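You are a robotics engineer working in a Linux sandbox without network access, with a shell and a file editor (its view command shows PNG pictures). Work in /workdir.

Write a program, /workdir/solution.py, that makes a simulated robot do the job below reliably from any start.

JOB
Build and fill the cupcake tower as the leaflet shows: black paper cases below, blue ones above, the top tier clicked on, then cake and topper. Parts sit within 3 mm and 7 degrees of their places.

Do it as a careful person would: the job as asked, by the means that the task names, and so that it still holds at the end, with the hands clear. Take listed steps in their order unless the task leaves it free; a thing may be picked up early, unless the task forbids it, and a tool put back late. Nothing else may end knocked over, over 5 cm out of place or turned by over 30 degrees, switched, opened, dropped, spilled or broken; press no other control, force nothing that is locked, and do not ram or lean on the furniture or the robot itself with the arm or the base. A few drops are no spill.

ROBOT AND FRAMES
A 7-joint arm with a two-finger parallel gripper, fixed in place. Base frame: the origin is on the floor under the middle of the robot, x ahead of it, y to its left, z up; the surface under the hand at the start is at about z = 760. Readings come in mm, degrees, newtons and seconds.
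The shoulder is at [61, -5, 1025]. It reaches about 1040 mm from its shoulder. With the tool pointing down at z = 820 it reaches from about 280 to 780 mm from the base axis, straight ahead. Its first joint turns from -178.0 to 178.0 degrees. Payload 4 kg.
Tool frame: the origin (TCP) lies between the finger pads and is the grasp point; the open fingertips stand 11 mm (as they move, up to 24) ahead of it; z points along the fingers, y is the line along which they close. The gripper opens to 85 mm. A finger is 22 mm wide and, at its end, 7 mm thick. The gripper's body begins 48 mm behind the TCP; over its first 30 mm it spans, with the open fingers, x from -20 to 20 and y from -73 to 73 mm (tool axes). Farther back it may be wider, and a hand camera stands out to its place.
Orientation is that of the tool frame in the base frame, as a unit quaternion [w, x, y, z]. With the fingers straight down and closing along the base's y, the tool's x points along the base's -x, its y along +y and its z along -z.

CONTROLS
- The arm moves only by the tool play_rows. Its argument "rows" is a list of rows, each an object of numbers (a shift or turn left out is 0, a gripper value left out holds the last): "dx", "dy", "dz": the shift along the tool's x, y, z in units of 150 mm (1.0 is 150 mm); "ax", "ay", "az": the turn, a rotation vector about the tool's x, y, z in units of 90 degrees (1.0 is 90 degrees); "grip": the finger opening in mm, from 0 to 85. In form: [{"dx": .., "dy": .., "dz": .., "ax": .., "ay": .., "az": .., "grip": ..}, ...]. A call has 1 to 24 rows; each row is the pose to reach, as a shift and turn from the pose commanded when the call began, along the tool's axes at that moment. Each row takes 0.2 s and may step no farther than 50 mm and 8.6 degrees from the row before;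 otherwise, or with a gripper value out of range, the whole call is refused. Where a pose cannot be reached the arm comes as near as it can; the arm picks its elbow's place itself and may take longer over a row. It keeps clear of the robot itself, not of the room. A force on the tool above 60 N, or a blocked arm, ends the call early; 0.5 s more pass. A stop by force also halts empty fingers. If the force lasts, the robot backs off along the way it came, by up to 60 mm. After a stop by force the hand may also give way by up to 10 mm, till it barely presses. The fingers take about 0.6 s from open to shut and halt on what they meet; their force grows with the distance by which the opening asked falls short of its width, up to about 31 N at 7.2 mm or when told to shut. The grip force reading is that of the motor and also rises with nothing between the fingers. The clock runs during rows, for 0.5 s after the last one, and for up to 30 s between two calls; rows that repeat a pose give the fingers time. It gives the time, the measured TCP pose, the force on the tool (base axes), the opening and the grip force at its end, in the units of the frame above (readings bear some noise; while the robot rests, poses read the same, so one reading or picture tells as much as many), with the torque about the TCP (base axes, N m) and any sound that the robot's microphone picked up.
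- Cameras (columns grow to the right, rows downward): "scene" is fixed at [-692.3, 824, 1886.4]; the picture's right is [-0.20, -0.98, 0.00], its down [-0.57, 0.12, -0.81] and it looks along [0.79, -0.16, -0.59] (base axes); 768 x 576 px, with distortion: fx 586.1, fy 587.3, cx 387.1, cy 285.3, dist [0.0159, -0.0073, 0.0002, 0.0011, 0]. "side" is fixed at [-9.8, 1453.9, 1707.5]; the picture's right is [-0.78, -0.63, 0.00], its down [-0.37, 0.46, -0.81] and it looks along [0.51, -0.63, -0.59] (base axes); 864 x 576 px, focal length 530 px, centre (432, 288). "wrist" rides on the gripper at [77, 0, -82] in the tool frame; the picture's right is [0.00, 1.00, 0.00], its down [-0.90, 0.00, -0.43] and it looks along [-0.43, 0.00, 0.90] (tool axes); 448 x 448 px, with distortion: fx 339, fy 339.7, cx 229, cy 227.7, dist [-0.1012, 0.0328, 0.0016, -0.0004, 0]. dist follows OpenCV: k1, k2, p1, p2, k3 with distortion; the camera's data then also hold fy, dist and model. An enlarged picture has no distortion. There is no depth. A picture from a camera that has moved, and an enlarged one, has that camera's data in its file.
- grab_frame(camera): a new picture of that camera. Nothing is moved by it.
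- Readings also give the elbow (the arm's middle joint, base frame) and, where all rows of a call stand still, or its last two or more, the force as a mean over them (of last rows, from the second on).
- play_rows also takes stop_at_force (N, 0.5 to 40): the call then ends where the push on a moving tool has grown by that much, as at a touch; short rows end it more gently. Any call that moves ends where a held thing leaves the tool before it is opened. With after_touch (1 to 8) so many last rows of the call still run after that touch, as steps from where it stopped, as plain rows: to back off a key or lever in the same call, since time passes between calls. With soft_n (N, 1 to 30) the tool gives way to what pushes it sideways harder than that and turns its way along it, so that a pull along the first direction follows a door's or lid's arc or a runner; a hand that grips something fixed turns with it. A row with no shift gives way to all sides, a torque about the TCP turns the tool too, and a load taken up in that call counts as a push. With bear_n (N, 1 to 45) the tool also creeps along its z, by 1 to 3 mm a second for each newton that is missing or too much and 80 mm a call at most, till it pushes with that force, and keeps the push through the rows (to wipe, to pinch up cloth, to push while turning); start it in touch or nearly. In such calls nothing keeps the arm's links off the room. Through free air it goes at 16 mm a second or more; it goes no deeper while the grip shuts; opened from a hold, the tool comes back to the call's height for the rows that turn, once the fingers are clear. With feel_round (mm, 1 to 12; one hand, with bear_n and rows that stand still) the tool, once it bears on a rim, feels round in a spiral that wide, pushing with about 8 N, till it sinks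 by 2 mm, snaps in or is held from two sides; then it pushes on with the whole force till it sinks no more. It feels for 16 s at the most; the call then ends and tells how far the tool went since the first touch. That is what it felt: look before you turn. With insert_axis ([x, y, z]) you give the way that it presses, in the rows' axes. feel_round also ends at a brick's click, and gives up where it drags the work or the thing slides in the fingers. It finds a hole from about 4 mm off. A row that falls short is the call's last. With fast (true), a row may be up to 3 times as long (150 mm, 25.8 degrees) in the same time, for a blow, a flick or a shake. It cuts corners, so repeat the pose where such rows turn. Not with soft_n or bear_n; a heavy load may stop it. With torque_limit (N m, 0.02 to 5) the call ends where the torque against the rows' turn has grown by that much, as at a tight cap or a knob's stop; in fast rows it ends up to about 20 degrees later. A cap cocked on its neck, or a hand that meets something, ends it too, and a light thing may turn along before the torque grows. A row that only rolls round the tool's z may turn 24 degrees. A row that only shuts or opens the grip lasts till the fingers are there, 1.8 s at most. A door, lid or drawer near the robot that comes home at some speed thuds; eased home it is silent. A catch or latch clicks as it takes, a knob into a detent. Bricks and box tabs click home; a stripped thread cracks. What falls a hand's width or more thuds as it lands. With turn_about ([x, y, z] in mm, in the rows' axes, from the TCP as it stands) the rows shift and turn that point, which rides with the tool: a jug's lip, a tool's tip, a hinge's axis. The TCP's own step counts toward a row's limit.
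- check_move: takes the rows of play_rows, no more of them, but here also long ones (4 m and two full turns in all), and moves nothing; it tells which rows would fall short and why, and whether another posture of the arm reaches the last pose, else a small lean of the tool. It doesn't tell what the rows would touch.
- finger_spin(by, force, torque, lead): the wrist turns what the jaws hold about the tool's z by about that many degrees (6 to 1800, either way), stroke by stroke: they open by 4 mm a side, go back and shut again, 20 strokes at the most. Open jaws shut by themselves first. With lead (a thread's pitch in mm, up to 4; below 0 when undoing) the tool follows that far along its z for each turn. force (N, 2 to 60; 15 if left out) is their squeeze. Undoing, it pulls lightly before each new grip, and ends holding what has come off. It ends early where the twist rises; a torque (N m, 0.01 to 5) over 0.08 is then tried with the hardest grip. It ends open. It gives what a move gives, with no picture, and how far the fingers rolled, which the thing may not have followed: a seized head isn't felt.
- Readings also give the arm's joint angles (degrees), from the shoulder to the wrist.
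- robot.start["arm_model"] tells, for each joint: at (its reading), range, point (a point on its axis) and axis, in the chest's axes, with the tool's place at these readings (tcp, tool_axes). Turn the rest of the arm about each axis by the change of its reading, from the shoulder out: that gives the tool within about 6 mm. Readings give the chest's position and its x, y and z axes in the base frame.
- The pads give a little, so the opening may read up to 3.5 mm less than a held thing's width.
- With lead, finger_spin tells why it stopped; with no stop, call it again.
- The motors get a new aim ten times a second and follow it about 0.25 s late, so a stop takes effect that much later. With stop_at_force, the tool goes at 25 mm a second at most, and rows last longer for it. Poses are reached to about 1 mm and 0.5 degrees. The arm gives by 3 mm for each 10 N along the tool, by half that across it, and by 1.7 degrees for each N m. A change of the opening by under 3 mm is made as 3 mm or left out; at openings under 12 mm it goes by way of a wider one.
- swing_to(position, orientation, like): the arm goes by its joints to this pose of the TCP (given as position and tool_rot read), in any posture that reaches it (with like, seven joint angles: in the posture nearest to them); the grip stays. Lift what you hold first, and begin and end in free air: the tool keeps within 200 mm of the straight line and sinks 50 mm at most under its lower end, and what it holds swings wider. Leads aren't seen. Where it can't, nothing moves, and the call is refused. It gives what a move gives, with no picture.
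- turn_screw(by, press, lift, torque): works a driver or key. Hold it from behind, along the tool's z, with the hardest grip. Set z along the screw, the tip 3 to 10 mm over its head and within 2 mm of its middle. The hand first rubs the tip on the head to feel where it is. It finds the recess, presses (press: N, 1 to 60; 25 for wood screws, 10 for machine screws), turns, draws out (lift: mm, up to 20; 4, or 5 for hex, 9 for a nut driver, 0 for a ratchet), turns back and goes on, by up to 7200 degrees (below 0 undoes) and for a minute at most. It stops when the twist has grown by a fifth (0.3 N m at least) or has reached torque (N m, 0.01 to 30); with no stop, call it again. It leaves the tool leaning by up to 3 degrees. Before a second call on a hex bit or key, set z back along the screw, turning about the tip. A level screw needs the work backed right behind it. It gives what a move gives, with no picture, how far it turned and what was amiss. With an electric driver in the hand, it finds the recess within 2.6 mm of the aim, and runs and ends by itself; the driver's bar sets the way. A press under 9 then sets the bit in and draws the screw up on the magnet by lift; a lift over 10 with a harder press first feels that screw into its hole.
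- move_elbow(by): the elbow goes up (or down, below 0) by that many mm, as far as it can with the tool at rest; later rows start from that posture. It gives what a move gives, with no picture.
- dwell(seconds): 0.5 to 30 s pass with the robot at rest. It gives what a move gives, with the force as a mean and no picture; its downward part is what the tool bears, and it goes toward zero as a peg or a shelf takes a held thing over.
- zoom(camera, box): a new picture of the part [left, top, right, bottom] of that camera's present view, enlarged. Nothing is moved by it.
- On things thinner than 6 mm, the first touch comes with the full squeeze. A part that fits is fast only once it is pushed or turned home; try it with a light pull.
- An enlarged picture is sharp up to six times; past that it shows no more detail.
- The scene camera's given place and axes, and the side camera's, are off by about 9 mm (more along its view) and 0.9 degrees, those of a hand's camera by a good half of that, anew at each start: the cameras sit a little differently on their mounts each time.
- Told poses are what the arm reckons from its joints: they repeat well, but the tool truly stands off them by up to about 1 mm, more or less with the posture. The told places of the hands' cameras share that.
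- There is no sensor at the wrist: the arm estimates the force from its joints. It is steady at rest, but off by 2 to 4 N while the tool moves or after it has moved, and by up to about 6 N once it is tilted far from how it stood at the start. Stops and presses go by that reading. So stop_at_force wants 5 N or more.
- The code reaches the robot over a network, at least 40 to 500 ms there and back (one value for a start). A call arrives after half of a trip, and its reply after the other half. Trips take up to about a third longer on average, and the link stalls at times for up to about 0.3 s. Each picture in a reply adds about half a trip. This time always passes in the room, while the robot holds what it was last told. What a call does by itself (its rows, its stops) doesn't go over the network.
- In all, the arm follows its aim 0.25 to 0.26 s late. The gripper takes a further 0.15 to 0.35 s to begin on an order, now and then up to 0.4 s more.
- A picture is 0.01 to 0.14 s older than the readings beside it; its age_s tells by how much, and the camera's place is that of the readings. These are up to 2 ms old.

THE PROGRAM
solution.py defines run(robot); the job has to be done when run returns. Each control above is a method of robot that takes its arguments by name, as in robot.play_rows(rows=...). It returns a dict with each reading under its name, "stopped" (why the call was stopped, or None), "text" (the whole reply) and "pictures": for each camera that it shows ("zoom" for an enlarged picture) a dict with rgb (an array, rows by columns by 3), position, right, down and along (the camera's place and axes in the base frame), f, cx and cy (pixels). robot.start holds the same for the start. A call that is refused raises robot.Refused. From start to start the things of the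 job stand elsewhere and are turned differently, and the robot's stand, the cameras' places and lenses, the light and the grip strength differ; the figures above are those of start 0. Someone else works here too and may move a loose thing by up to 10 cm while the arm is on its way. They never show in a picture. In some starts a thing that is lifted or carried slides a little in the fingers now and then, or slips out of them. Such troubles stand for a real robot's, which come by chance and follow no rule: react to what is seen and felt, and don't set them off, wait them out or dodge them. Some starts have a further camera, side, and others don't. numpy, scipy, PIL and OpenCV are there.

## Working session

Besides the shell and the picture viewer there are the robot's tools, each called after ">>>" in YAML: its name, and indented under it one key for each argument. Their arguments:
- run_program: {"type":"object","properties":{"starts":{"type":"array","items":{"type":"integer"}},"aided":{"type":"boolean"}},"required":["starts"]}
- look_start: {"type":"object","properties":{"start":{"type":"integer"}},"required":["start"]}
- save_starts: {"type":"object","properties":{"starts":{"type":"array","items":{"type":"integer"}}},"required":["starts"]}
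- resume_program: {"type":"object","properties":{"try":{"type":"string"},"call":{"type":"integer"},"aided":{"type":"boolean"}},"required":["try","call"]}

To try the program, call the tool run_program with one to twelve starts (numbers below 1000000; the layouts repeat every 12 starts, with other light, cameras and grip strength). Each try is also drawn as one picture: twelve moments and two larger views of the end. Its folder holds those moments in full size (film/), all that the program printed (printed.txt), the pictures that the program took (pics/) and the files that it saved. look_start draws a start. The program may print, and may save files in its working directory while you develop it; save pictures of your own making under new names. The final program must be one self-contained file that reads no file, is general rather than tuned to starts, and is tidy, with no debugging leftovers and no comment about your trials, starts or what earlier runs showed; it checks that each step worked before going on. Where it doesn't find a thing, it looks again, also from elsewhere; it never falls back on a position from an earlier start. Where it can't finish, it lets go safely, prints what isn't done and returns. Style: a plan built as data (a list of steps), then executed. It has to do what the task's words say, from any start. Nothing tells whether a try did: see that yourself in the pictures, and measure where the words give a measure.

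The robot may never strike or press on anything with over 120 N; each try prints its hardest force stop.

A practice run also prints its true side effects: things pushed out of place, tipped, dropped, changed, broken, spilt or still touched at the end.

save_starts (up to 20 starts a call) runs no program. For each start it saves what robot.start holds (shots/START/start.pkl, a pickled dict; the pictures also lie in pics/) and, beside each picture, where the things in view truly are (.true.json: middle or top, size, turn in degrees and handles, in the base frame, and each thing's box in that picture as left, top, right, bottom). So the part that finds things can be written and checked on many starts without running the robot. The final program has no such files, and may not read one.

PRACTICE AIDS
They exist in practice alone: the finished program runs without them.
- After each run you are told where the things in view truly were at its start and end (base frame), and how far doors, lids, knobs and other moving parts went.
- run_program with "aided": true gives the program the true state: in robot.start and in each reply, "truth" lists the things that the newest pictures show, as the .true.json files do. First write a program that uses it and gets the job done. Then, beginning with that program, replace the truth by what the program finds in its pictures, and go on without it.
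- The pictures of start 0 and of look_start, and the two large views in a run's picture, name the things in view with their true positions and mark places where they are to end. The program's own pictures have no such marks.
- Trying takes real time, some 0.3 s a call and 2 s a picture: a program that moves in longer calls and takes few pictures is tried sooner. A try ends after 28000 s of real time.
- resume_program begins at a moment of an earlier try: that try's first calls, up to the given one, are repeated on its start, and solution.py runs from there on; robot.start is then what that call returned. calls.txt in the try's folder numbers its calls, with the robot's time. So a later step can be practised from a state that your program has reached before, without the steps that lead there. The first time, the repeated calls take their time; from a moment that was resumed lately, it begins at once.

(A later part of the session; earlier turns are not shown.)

View /workdir/v/all_scene.png

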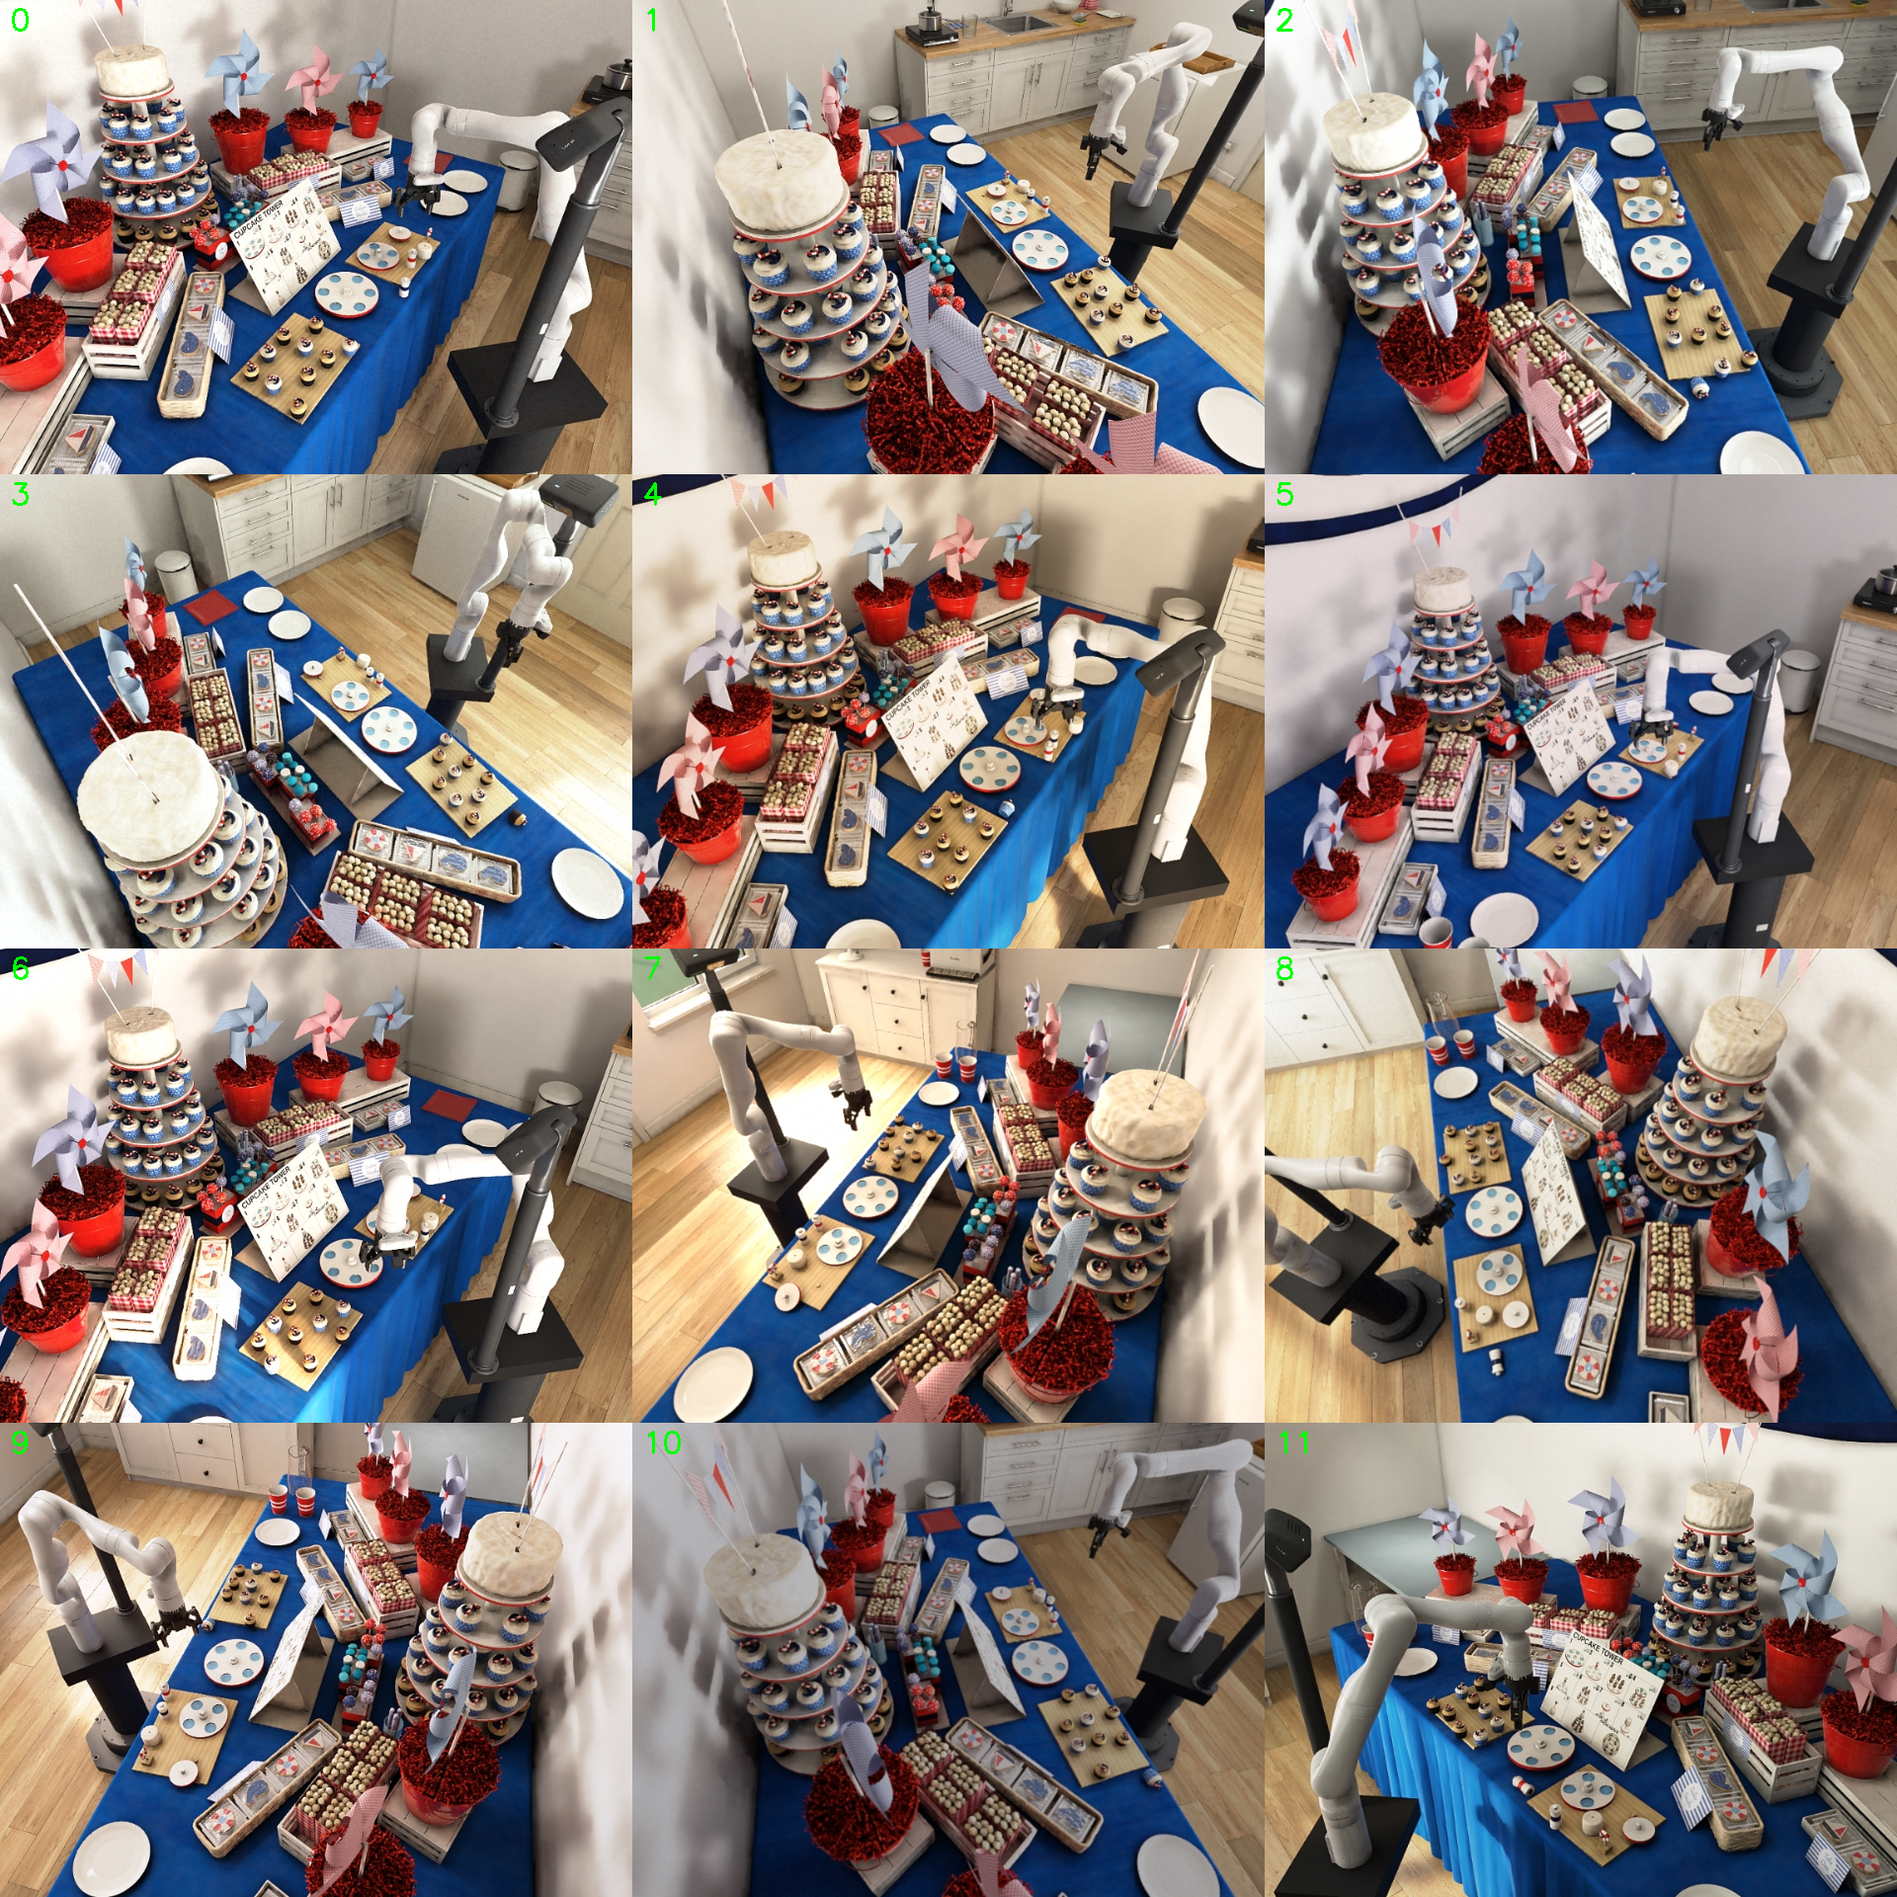

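View /workdir/v/all_wrist.png

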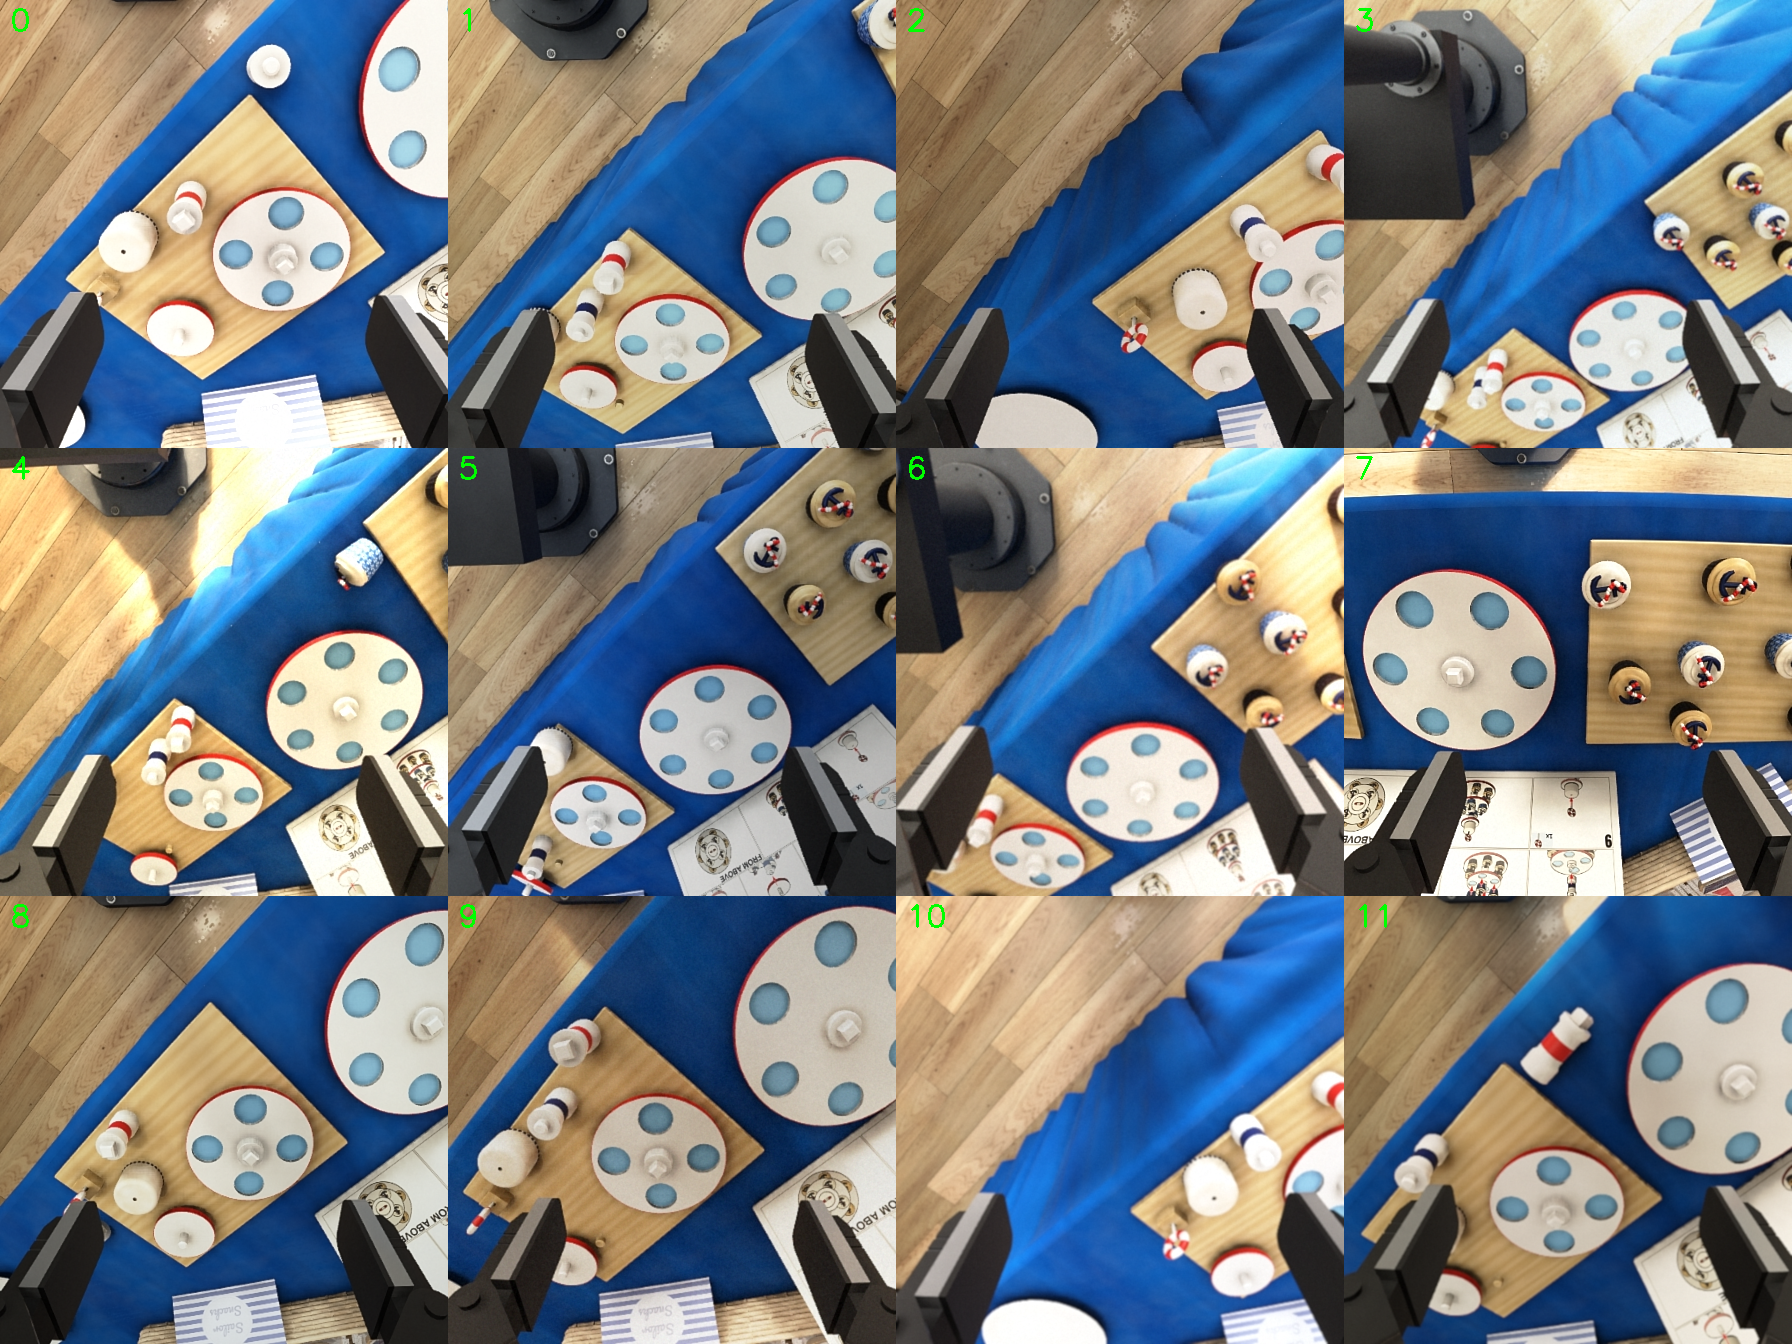

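```bash
cd /workdir; python3 -c "
import json,pickle,numpy as np
for i in range(12):
    s=pickle.load(open(f'shots/{i}/start.pkl','rb'))
    T={}
    for c in s['pictures']:
        for t in json.load(open(f'shots/{i}/pics/000_{c}.true.json'))['things']:
            T[(t['name'],tuple(t['centre']))]=t
    b=[t for t in T.values() if t['name']=='bottom tier'][0]
    print(i,[(t['name'],t['centre'],t['tilt'],t['foot_top_z']) for t in T.values() if t['tilt']>3 or (t['foot_top_z'][0]<768 and t['name']!='bottom tier')], set(k[0] for k in T if 'top t' in k[0]))
"
cat > solution.py <<'EOF'
def run(robot):
    robot.zoom(camera="scene", box=[270, 205, 430, 385])
    robot.zoom(camera="scene", box=[275, 210, 375, 310])
    robot.zoom(camera="scene", box=[330, 210, 430, 310])
    robot.zoom(camera="scene", box=[290, 280, 390, 380])
    robot.zoom(camera="scene", box=[425, 260, 545, 370])
    robot.zoom(camera="side", box=[460, 230, 600, 380])
    r = robot.zoom(camera="wrist", box=[60, 160, 260, 360])
    print({k:v for k,v in r.items() if k!='pictures'})
    print({k:(v if k!='rgb' else v.shape) for k,v in r['pictures']['zoom'].items()})
    r = robot.zoom(camera="wrist", box=[150, 170, 230, 250])
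    print({k:(v if k!='rgb' else v.shape) for k,v in r['pictures']['zoom'].items()})
    r = robot.play_rows(rows=[{"dz": -0.1}])
    print({k:v for k,v in r.items() if k!='pictures'}, list(r['pictures']))
    r = robot.check_move(rows=[{"dz": -0.1},{"dx":-5}])
    print(r)
    print([a for a in dir(robot) if not a.startswith('_')])
EOF
```

```text
0 [('blue banded pillar', [409.0, 278.0, 795.0], 0, [760.0, 831.0])] set()
1 [] set()
2 [('mini vanilla cupcake', [146.0, 788.0, 781.0], 81, [751.0, 810.0])] set()
3 [('mini chocolate cupcake', [-53.0, 787.0, 781.0], 81, [750.0, 813.0]), ('little iced cake', [475.0, 132.0, 788.0], 13, [757.0, 818.0])] set()
4 [('mini vanilla cupcake', [280.0, 438.0, 781.0], 81, [747.0, 816.0])] set()
5 [] set()
6 [] set()
7 [] set()
8 [('blue banded pillar', [757.0, 61.0, 776.0], 90, [756.0, 796.0])] set()
9 [('mini vanilla cupcake', [228.0, 406.0, 781.0], 81, [751.0, 810.0])] set()
10 [('mini vanilla cupcake', [36.0, 664.0, 781.0], 81, [751.0, 810.0])] set()
11 [('red banded pillar', [461.0, 260.0, 776.0], 90, [754.0, 799.0])] set()
```

>>> run_program:
  starts: [0]
  aided: true

```text
start 0: the program ran to its end; ended at 3 s after 10 calls; force stops 0; side effects: none; picture: runs/002_start0/film.png
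truly, at the start (base frame, mm): bottom tier middle [424.0, 473.0, 784.0], turned -43.0 degrees; mini chocolate cupcake middle [163.0, 811.0, 793.0], turned -79.0 degrees; mini chocolate cupcake middle [272.0, 705.0, 793.0], turned -42.0 degrees; mini chocolate cupcake middle [119.0, 661.0, 793.0], turned -17.0 degrees; mini chocolate cupcake middle [297.0, 603.0, 793.0], turned 36.0 degrees; mini chocolate cupcake middle [26.0, 704.0, 793.0], turned 47.0 degrees; mini chocolate cupcake middle [166.0, 596.0, 793.0], turned -34.0 degrees; mini vanilla cupcake middle [217.0, 758.0, 793.0], turned -67.0 degrees; mini vanilla cupcake middle [110.0, 756.0, 793.0], turned -30.0 degrees; mini vanilla cupcake middle [219.0, 650.0, 793.0], turned -63.0 degrees; mini vanilla cupcake middle [196.0, 523.0, 793.0], turned 65.0 degrees; red banded pillar middle [537.0, 206.0, 806.0], turned 37.0 degrees; blue banded pillar middle [409.0, 278.0, 795.0], turned 32.0 degrees; middle tier middle [605.0, 307.0, 787.0], turned -46.0 degrees; little iced cake middle [583.0, 139.0, 791.0], turned 9.0 degrees; life ring topper middle [654.0, 94.0, 804.0], turned -46.0 degrees
truly, at the end (base frame, mm): bottom tier middle [424.0, 473.0, 784.0], turned -43.0 degrees; mini chocolate cupcake middle [163.0, 811.0, 793.0], turned -79.0 degrees; mini chocolate cupcake middle [272.0, 705.0, 793.0], turned -42.0 degrees; mini chocolate cupcake middle [119.0, 661.0, 793.0], turned -17.0 degrees; mini chocolate cupcake middle [297.0, 603.0, 793.0], turned 36.0 degrees; mini chocolate cupcake middle [26.0, 704.0, 793.0], turned 47.0 degrees; mini chocolate cupcake middle [166.0, 596.0, 793.0], turned -34.0 degrees; mini vanilla cupcake middle [217.0, 758.0, 793.0], turned -67.0 degrees; mini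 vanilla cupcake middle [110.0, 756.0, 793.0], turned -30.0 degrees; mini vanilla cupcake middle [219.0, 650.0, 793.0], turned -63.0 degrees; mini vanilla cupcake middle [196.0, 523.0, 793.0], turned 65.0 degrees; red banded pillar middle [537.0, 206.0, 806.0], turned 37.0 degrees; blue banded pillar middle [409.0, 278.0, 795.0], turned 32.0 degrees; middle tier middle [605.0, 307.0, 787.0], turned -46.0 degrees; little iced cake middle [583.0, 139.0, 791.0], turned 9.0 degrees; life ring topper middle [654.0, 94.0, 804.0], turned -46.0 degrees
79.0 mm and 0.0 degrees; no clear posture reaches the last pose from here)', 'truth': [{'name': 'bottom tier', 'centre': [424.0, 473.0, 784.0], 'size': [208.0, 208.0, 48.0], 'yaw': -43.0, 'tilt': 0, 'foot_top_z': [760.0, 808.0]}, {'name': 'mini chocolate cupcake', 'centre': [163.0, 811.0, 793.0], 'size': [45.0, 45.0, 48.0], 'yaw': -79.0, 'tilt': 0, 'foot_top_z': [769.0, 817.0]}, {'name': 'mini chocolate cupcake', 'centre': [272.0, 705.0, 793.0], 'size': [45.0, 45.0, 48.0], 'yaw': -42.0, 'tilt': 0, 'foot_top_z': [769.0, 817.0]}, {'name': 'mini chocolate cupcake', 'centre': [119.0, 661.0, 793.0], 'size': [45.0, 45.0, 48.0], 'yaw': -17.0, 'tilt': 0, 'foot_top_z': [769.0, 817.0]}, {'name': 'mini chocolate cupcake', 'centre': [297.0, 603.0, 793.0], 'size': [45.0, 45.0, 48.0], 'yaw': 36.0, 'tilt': 0, 'foot_top_z': [769.0, 817.0]}, {'name': 'mini chocolate cupcake', 'centre': [26.0, 704.0, 793.0], 'size': [45.0, 45.0, 48.0], 'yaw': 47.0, 'tilt': 0, 'foot_top_z': [769.0, 817.0]}, {'name': 'mini chocolate cupcake', 'centre': [166.0, 596.0, 793.0], 'size': [45.0, 45.0, 48.0], 'yaw': -34.0, 'tilt': 0, 'foot_top_z': [769.0, 817.0]}, {'name': 'mini vanilla cupcake', 'centre': [217.0, 758.0, 793.0], 'size': [45.0, 45.0, 48.0], 'yaw': -67.0, 'tilt':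 0, 'foot_top_z': [769.0, 817.0]}, {'name': 'mini vanilla cupcake', 'centre': [110.0, 756.0, 793.0], 'size': [45.0, 45.0, 48.0], 'yaw': -30.0, 'tilt': 0, 'foot_top_z': [769.0, 817.0]}, {'name': 'mini vanilla cupcake', 'centre': [219.0, 650.0, 793.0], 'size': [45.0, 45.0, 48.0], 'yaw': -63.0, 'tilt': 0, 'foot_top_z': [769.0, 817.0]}, {'name': 'mini vanilla cupcake', 'centre': [196.0, 523.0, 793.0], 'size': [45.0, 45.0, 48.0], 'yaw': 65.0, 'tilt': 0, 'foot_top_z': [769.0, 817.0]}, {'name': 'red banded pillar', 'centre': [537.0, 206.0, 806.0], 'size': [32.0, 32.0, 74.0], 'yaw': 37.0, 'tilt': 0, 'foot_top_z': [769.0, 843.0]}, {'name': 'blue banded pillar', 'centre': [409.0, 278.0, 795.0], 'size': [32.0, 32.0, 71.0], 'yaw': 32.0, 'tilt': 0, 'foot_top_z': [760.0, 831.0]}, {'name': 'middle tier', 'centre': [605.0, 307.0, 787.0], 'size': [156.0, 156.0, 36.0], 'yaw': -46.0, 'tilt': 0, 'foot_top_z': [769.0, 805.0]}, {'name': 'little iced cake', 'centre': [583.0, 139.0, 791.0], 'size': [55.0, 55.0, 44.0], 'yaw': 9.0, 'tilt': 0, 'foot_top_z': [769.0, 813.0]}, {'name': 'life ring topper', 'centre': [654.0, 94.0, 804.0], 'size': [36.0, 8.0, 68.0], 'yaw': -46.0, 'tilt': 3, 'foot_top_z': [770.0, 838.0]}], 'pictures': {}}
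['Refused', 'start']
```

```bash
cd /workdir; ls -R runs/002_start0 | head -60; cat runs/002_start0/calls.txt; cut -c1-1200 runs/002_start0/printed.txt
```

```text
runs/002_start0:
calls.txt
film
film.png
pics
printed.txt
solution.py

runs/002_start0/film:
00_0s.png
01_0s.png
02_0s.png
03_0s.png
04_0s.png
05_0s.png
06_3s.png
07_3s.png
08_3s.png
09_3s.png
10_3s.png
11_3s.png

runs/002_start0/pics:
000_scene.json
000_scene.png
000_side.json
000_side.png
000_wrist.json
000_wrist.png
001_zoom.json
001_zoom.png
002_zoom.json
002_zoom.png
003_zoom.json
003_zoom.png
004_zoom.json
004_zoom.png
005_zoom.json
005_zoom.png
006_zoom.json
006_zoom.png
007_zoom.json
007_zoom.png
008_zoom.json
008_zoom.png
1 0.1 s zoom
2 0.4 s zoom
3 0.7 s zoom
4 1.0 s zoom
5 1.3 s zoom
6 1.5 s zoom
7 1.8 s zoom
8 2.1 s zoom
9 3.0 s play_rows
10 3.2 s check_move
{'stopped': None, 'text': '2.17 times; it has an f, cx and cy of its own', '2.17 times; it has an f, cx and cy of its own': '', 'truth': [{'name': 'bottom tier', 'centre': [424.0, 473.0, 784.0], 'size': [208.0, 208.0, 48.0], 'yaw': -43.0, 'tilt': 0, 'foot_top_z': [760.0, 808.0]}, {'name': 'mini chocolate cupcake', 'centre': [163.0, 811.0, 793.0], 'size': [45.0, 45.0, 48.0], 'yaw': -79.0, 'tilt': 0, 'foot_top_z': [769.0, 817.0]}, {'name': 'mini chocolate cupcake', 'centre': [272.0, 705.0, 793.0], 'size': [45.0, 45.0, 48.0], 'yaw': -42.0, 'tilt': 0, 'foot_top_z': [769.0, 817.0]}, {'name': 'mini chocolate cupcake', 'centre': [119.0, 661.0, 793.0], 'size': [45.0, 45.0, 48.0], 'yaw': -17.0, 'tilt': 0, 'foot_top_z': [769.0, 817.0]}, {'name': 'mini chocolate cupcake', 'centre': [297.0, 603.0, 793.0], 'size': [45.0, 45.0, 48.0], 'yaw': 36.0, 'tilt': 0, 'foot_top_z': [769.0, 817.0]}, {'name': 'mini chocolate cupcake', 'centre': [26.0, 704.0, 793.0], 'size':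 [45.0, 45.0, 48.0], 'yaw': 47.0, 'tilt': 0, 'foot_top_z': [769.0, 817.0]}, {'name': 'mini chocolate cupcake', 'centre': [166.0, 596.0, 793.0], 'size': [45.0, 45.0, 48.0], 'yaw': -34.0, 'tilt': 0, 'foot_top_z': [769.0, 817.0]}, {'name': '
{'position': array([ 406. ,  248.8, 1122.2]), 'right': array([-1.2e-03,  1.0e+00,  8.0e-04]), 'down': array([9.030e-01, 8.000e-04, 4.297e-01]), 'along': array([ 0.4297,  0.0013, -0.903 ]), 'f': 734.9, 'cx': 379.6, 'cy': 151.3, 'age_s': 0.016, 'rgb': (448, 448, 3)}
{'position': array([ 406. ,  248.8, 1122.2]), 'right': array([-1.1e-03,  1.0e+00,  9.0e-04]), 'down': array([9.030e-01, 7.000e-04, 4.297e-01]), 'along': array([ 0.4297,  0.0013, -0.903 ]), 'f': 1883.5, 'cx': 442.5, 'cy': 323.5, 'age_s': 0.029, 'rgb': (448, 448, 3)}
{'stopped': None, 'text': "clock: 3.0\nposition: [483.0, 249.0, 1055.6]\ntool_rot: [0.0, 0.0, 1.0, 0.0]\nft_force: [-0.4, 0.6, -2.0]\nft_torque: [-0.14, 0.09, -0.04]\nopening: 85.1\ngrip_force: 0.1\njoint angles: [15.6, 27.4, -24.9, 71.6, 11.2, 83.4, 140.7]\nelbow: [246.1, 45.7, 1399.8]\njoints allow a turn about the tool's z of: [360.0, -70.0]\nchest position: [-0.1, 0.1, 1024.6]\nchest axes: [[1.0, 0.0, 0.0], [0.0, 1.0, 0.0], [0.0, 0.0, 1.0]]", 'clock': 3.0, 'position': [483.0, 249.0, 1055.6], 'tool_rot': [0.0, 0.0, 1.0, 0.0], 'ft_force': [-0.4, 0.6, -2.0], 'ft_torque': [-0.14, 0.09, -0.04], 'opening': 85.1, 'grip_force': 0.1, 'joint angles': [15.6, 27.4, -24.9, 71.6, 11.2, 83.4, 140.7], 'elbow': [246.1, 45.7, 1399.8], "joints allow a turn about the tool's z of": [360.0, -70.0], 'chest position': [-0.1, 0.1, 1024.6], 'chest axes': [[1.0, 0.0, 0.0], [0.0, 1.0, 0.0], [0.0, 0.0, 1.0]], 'truth': [{'name': 'bottom tier', 'centre': [424.0, 473.0, 784.0], 'size': [208.0, 208.0, 48.0], 'yaw': -43.0, 'tilt': 0, 'foot_top_z':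 [760.0, 808.0]}, {'name': 'mini chocolate cupcake', 'centre': [163.0, 811.0, 793.0], 'size': [45.0, 45.0, 48.0], 'yaw': -79.0, 'tilt': 0, 'foot_top_z': [769.0, 817.0]
{'stopped': None, 'text': 'would fall short: row 2 (row 2: the arm is stretched; short by 579.0 mm and 0.0 degrees; no clear posture reaches the last pose from here)', 'would fall short': 'row 2 (row 2: the arm is stretched; short by 579.0 mm and 0.0 degrees; no clear posture reaches the last pose from here)', 'truth': [{'name': 'bottom tier', 'centre': [424.0, 473.0, 784.0], 'size': [208.0, 208.0, 48.0], 'yaw': -43.0, 'tilt': 0, 'foot_top_z': [760.0, 808.0]}, {'name': 'mini chocolate cupcake', 'centre': [163.0, 811.0, 793.0], 'size': [45.0, 45.0, 48.0], 'yaw': -79.0, 'tilt': 0, 'foot_top_z': [769.0, 817.0]}, {'name': 'mini chocolate cupcake', 'centre': [272.0, 705.0, 793.0], 'size': [45.0, 45.0, 48.0], 'yaw': -42.0, 'tilt': 0, 'foot_top_z': [769.0, 817.0]}, {'name': 'mini chocolate cupcake', 'centre': [119.0, 661.0, 793.0], 'size': [45.0, 45.0, 48.0], 'yaw': -17.0, 'tilt': 0, 'foot_top_z': [769.0, 817.0]}, {'name': 'mini chocolate cupcake', 'centre': [297.0, 603.0, 793.0], 'size': [45.0, 45.0, 48.0], 'yaw': 36.0, 'tilt': 0, 'foot_top_z': [769.0, 817.0]}, {'name': 'mini chocolate cupcake', 'centre': [26.0, 704.0, 793.0], 'size': [45.0, 45.0, 48.0], 'yaw': 47.0, 'tilt': 0, 'foot_top
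['Refused', 'start']
```

View /workdir/runs/002_start0/pics/001_zoom.png

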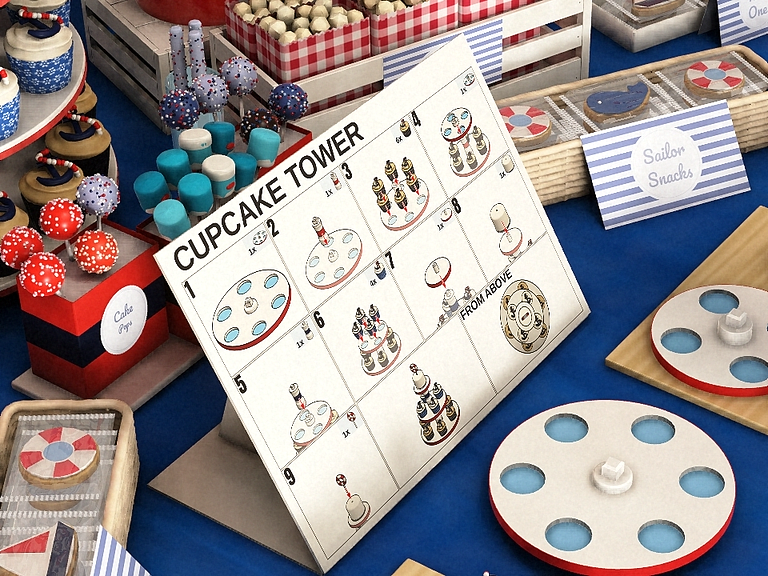

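View /workdir/runs/002_start0/pics/005_zoom.png

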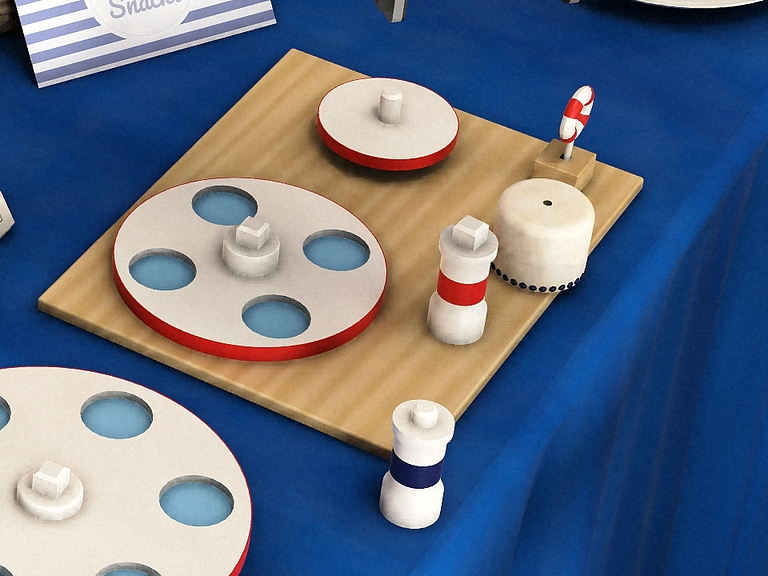

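View /workdir/runs/002_start0/pics/008_zoom.png

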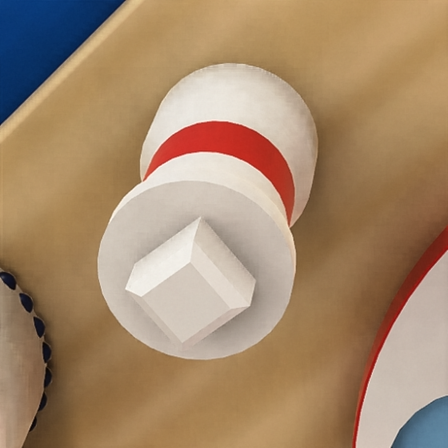

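```bash
cd /workdir; cat > explib.py <<'EOF'
import numpy as np, cv2, pickle
from scipy.spatial.transform import Rotation as Rot
def q2R(q): return Rot.from_quat([q[1],q[2],q[3],q[0]]).as_matrix()
def R2q(R):
    x,y,z,w=Rot.from_matrix(R).as_quat(); return [w,x,y,z]
def down(yaw,tilt=0.0):
    """tool pointing down; camera looks toward azimuth yaw; tilt raises the fingers toward that azimuth"""
    return Rot.from_euler('z',yaw,degrees=True).as_matrix()@Rot.from_euler('y',180-tilt,degrees=True).as_matrix()
class Arm:
    def __init__(s,robot):
        s.r=robot; s.last=robot.start
        s.p=np.array(robot.start['position'],float); s.R=q2R(robot.start['tool_rot'])
    def go(s,p,R=None,grip=None,step=40,**kw):
        p=np.array(p,float); R=s.R if R is None else R
        while True:
            d=s.R.T@(p-s.p); rv=Rot.from_matrix(s.R.T@R).as_rotvec(degrees=True)
            n=max(1,int(np.ceil(max(np.linalg.norm(d)/step,np.linalg.norm(rv)/8))))
            m=min(n,24); rows=[]
            for i in range(1,m+1):
                a=d*i/n/150; b=rv*i/n/90
                row=dict(dx=a[0],dy=a[1],dz=a[2],ax=b[0],ay=b[1],az=b[2])
                if grip is not None: row['grip']=grip
                rows.append({k:float(v) for k,v in row.items()})
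            r=s.r.play_rows(rows=rows,**kw); s.last=r
            s.p=s.p+s.R@d*m/n; s.R=s.R@Rot.from_rotvec(rv*m/n,degrees=True).as_matrix()
            err=np.linalg.norm(np.array(r['position'])-s.p)
            print('go',np.round(s.p,1),'->',r['position'],r['stopped'],r['joint angles'],r['ft_force'],r['opening'],r['grip_force'])
            if r['stopped'] or err>5:
                print(r['text']); s.p=np.array(r['position'],float); s.R=q2R(r['tool_rot']); return r
            if m==n: return r
    def cam_at(s,target,dist,yaw,tilt):
        R=down(yaw,tilt); al=R@np.array([-.43,0,.903])
        return s.go(np.array(target)-al*dist-R@np.array([77,0,-82.]),R)
    def zoom_at(s,P,half):
        R=q2R(s.last['tool_rot']); c=R.T@(np.array(P,float)-s.last['position'])-[77,0,-82]
        x,y,z=c[1],c@[-.903,0,-.43],c@[-.43,0,.903]
        k=1-.1012*(x*x+y*y)/z/z
        u,v=229+339*x/z*k,227.7+339*y/z*k; h=half*339/z
        return s.r.zoom(camera='wrist',box=[int(max(0,u-h)),int(max(0,v-h)),int(min(448,u+h)),int(min(448,v+h))])
EOF
cat explib.py > solution.py; cat >> solution.py <<'EOF'
def run(robot):
    a=Arm(robot)
    a.go([400,400,1080],down(45,0))
    a.cam_at([570,610,890],420,45,35)
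    robot.grab_frame(camera='wrist')
    for b in ([60,100,220,260],[150,100,310,260],[240,100,400,260],[100,180,260,340],[200,180,360,340]):
        robot.zoom(camera='wrist',box=b)
    a.go([400,400,1080],down(45,0))
    a.cam_at([590,190,790],300,45,0)
    robot.grab_frame(camera='wrist')
    a.cam_at([590,190,790],330,20,40)
    robot.grab_frame(camera='wrist')
    for P,h in (([683,178,790],55),([654,94,804],45),([583,139,791],40),([537,206,806],50),([605,307,787],40)):
        a.zoom_at(P,h)
EOF
```

```text
(no output)
```

>>> run_program:
  starts: [0]

```text
start 0: the program ran to its end; ended at 16 s after 18 calls; force stops 0; side effects: none; picture: runs/003_start0/film.png
truly, at the start (base frame, mm): bottom tier middle [424.0, 473.0, 784.0], turned -43.0 degrees; mini chocolate cupcake middle [163.0, 811.0, 793.0], turned -79.0 degrees; mini chocolate cupcake middle [272.0, 705.0, 793.0], turned -42.0 degrees; mini chocolate cupcake middle [119.0, 661.0, 793.0], turned -17.0 degrees; mini chocolate cupcake middle [297.0, 603.0, 793.0], turned 36.0 degrees; mini chocolate cupcake middle [26.0, 704.0, 793.0], turned 47.0 degrees; mini chocolate cupcake middle [166.0, 596.0, 793.0], turned -34.0 degrees; mini vanilla cupcake middle [217.0, 758.0, 793.0], turned -67.0 degrees; mini vanilla cupcake middle [110.0, 756.0, 793.0], turned -30.0 degrees; mini vanilla cupcake middle [219.0, 650.0, 793.0], turned -63.0 degrees; mini vanilla cupcake middle [196.0, 523.0, 793.0], turned 65.0 degrees; red banded pillar middle [537.0, 206.0, 806.0], turned 37.0 degrees; blue banded pillar middle [409.0, 278.0, 795.0], turned 32.0 degrees; middle tier middle [605.0, 307.0, 787.0], turned -46.0 degrees; little iced cake middle [583.0, 139.0, 791.0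], turned 9.0 degrees; life ring topper middle [654.0, 94.0, 804.0], turned -46.0 degrees
truly, at the end (base frame, mm): bottom tier middle [424.0, 473.0, 784.0], turned -43.0 degrees; mini chocolate cupcake middle [163.0, 811.0, 793.0], turned -79.0 degrees; mini chocolate cupcake middle [272.0, 705.0, 793.0], turned -42.0 degrees; mini chocolate cupcake middle [119.0, 661.0, 793.0], turned -17.0 degrees; mini chocolate cupcake middle [297.0, 603.0, 793.0], turned 36.0 degrees; mini chocolate cupcake middle [26.0, 704.0, 793.0], turned 47.0 degrees; mini chocolate cupcake middle [166.0, 596.0, 793.0], turned -34.0 degrees; mini vanilla cupcake middle [217.0, 758.0, 793.0], turned -67.0 degrees; mini vanilla cupcake middle [110.0, 756.0, 793.0], turned -30.0 degrees; mini vanilla cupcake middle [219.0, 650.0, 793.0], turned -63.0 degrees; mini vanilla cupcake middle [196.0, 523.0, 793.0], turned 65.0 degrees; red banded pillar middle [537.0, 206.0, 806.0], turned 37.0 degrees; blue banded pillar middle [409.0, 278.0, 795.0], turned 32.0 degrees; middle tier middle [605.0, 307.0, 787.0], turned -46.0 degrees; little iced cake middle [583.0, 139.0, 791.0], turned 9.0 degrees; life ring topper middle [654.0, 94.0, 804.0], turned -46.0 degrees
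go [ 400.  400. 1080.] -> [399.6, 400.1, 1080.0] None [32.2, 34.2, -36.1, 58.8, 19.3, 92.4, 162.4] [0.0, 1.4, -2.4] 85.1 0.1
go [ 389.4  429.4 1074.1] -> [389.6, 429.4, 1073.8] None [26.1, 13.0, -36.5, 100.0, 26.8, 37.8, 148.7] [-2.6, 0.7, -0.2] 85.1 0.0
go [ 400.  400. 1080.] -> [399.9, 399.7, 1080.8] None [31.6, 34.2, -37.0, 59.0, 19.6, 92.2, 162.4] [-2.2, 3.0, -2.2] 85.1 0.0
go [553.2 153.2 978.9] -> [552.8, 154.5, 979.2] None [-15.0, 47.7, -68.7, 75.3, 43.7, 84.9, 175.3] [-0.8, 0.9, -3.0] 85.1 0.1
go [412.8 125.5 913.7] -> [420.6, 126.8, 917.3] None [-43.0, 25.8, -78.1, 144.8, 113.3, 30.1, 70.8] [-2.0, -0.9, -2.1] 85.1 0.0
clock: 14.3
position: [420.6, 126.8, 917.3]
tool_rot: [0.32, -0.177, 0.929, 0.057]
ft_force: [-2.0, -0.9, -2.1]
ft_torque: [-0.04, -0.14, -0.02]
opening: 85.1
grip_force: 0.0
joint angles: [-43.0, 25.8, -78.1, 144.8, 113.3, 30.1, 70.8]
elbow: [183.0, -129.0, 1406.1]
out of reach, approached as far as the arm can: row 6 (row 6: joint 4 at its end (1 is at the shoulder); short by 8.0 mm and 2.0 degrees)
joints allow a turn about the tool's z of: [250.0, -120.0]
chest position: [-0.1, 0.1, 1024.6]
chest axes: [[1.0, 0.0, 0.0], [0.0, 1.0, 0.0], [0.0, 0.0, 1.0]]
```

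```bash
cd /workdir; cat > mont.py <<'EOF'
import sys,cv2,numpy as np,glob
out=sys.argv[1]; n=int(sys.argv[2]); w=int(sys.argv[3]); fs=sys.argv[4:]
ims=[]
for f in fs:
    m=cv2.imread(f); s=w/max(m.shape[:2]); m=cv2.resize(m,None,fx=s,fy=s,interpolation=cv2.INTER_CUBIC if s>1 else cv2.INTER_AREA)
    cv2.putText(m,f.split('/')[-1][:-4],(4,16),0,.5,(0,255,0),1); ims.append(m)
H=max(m.shape[0] for m in ims)
ims=[cv2.copyMakeBorder(m,0,H-m.shape[0],0,w-m.shape[1],0) for m in ims]
while len(ims)%n: ims.append(ims[0]*0)
cv2.imwrite(out,np.vstack([np.hstack(ims[i:i+n]) for i in range(0,len(ims),n)]))
EOF
ls runs/003_start0/pics/*.png; python3 mont.py v/a.png 3 600 $(ls runs/003_start0/pics/*.png | sed -n 4,9p);  python3 mont.py v/b.png 4 448 $(ls runs/003_start0/pics/*.png | sed -n 10,20p)
```

```text
runs/003_start0/pics/000_scene.png
runs/003_start0/pics/000_side.png
runs/003_start0/pics/000_wrist.png
runs/003_start0/pics/003_wrist.png
runs/003_start0/pics/004_zoom.png
runs/003_start0/pics/005_zoom.png
runs/003_start0/pics/006_zoom.png
runs/003_start0/pics/007_zoom.png
runs/003_start0/pics/008_zoom.png
runs/003_start0/pics/012_wrist.png
runs/003_start0/pics/015_wrist.png
runs/003_start0/pics/016_zoom.png
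runs/003_start0/pics/017_zoom.png
runs/003_start0/pics/018_zoom.png
runs/003_start0/pics/019_zoom.png
runs/003_start0/pics/020_zoom.png
```

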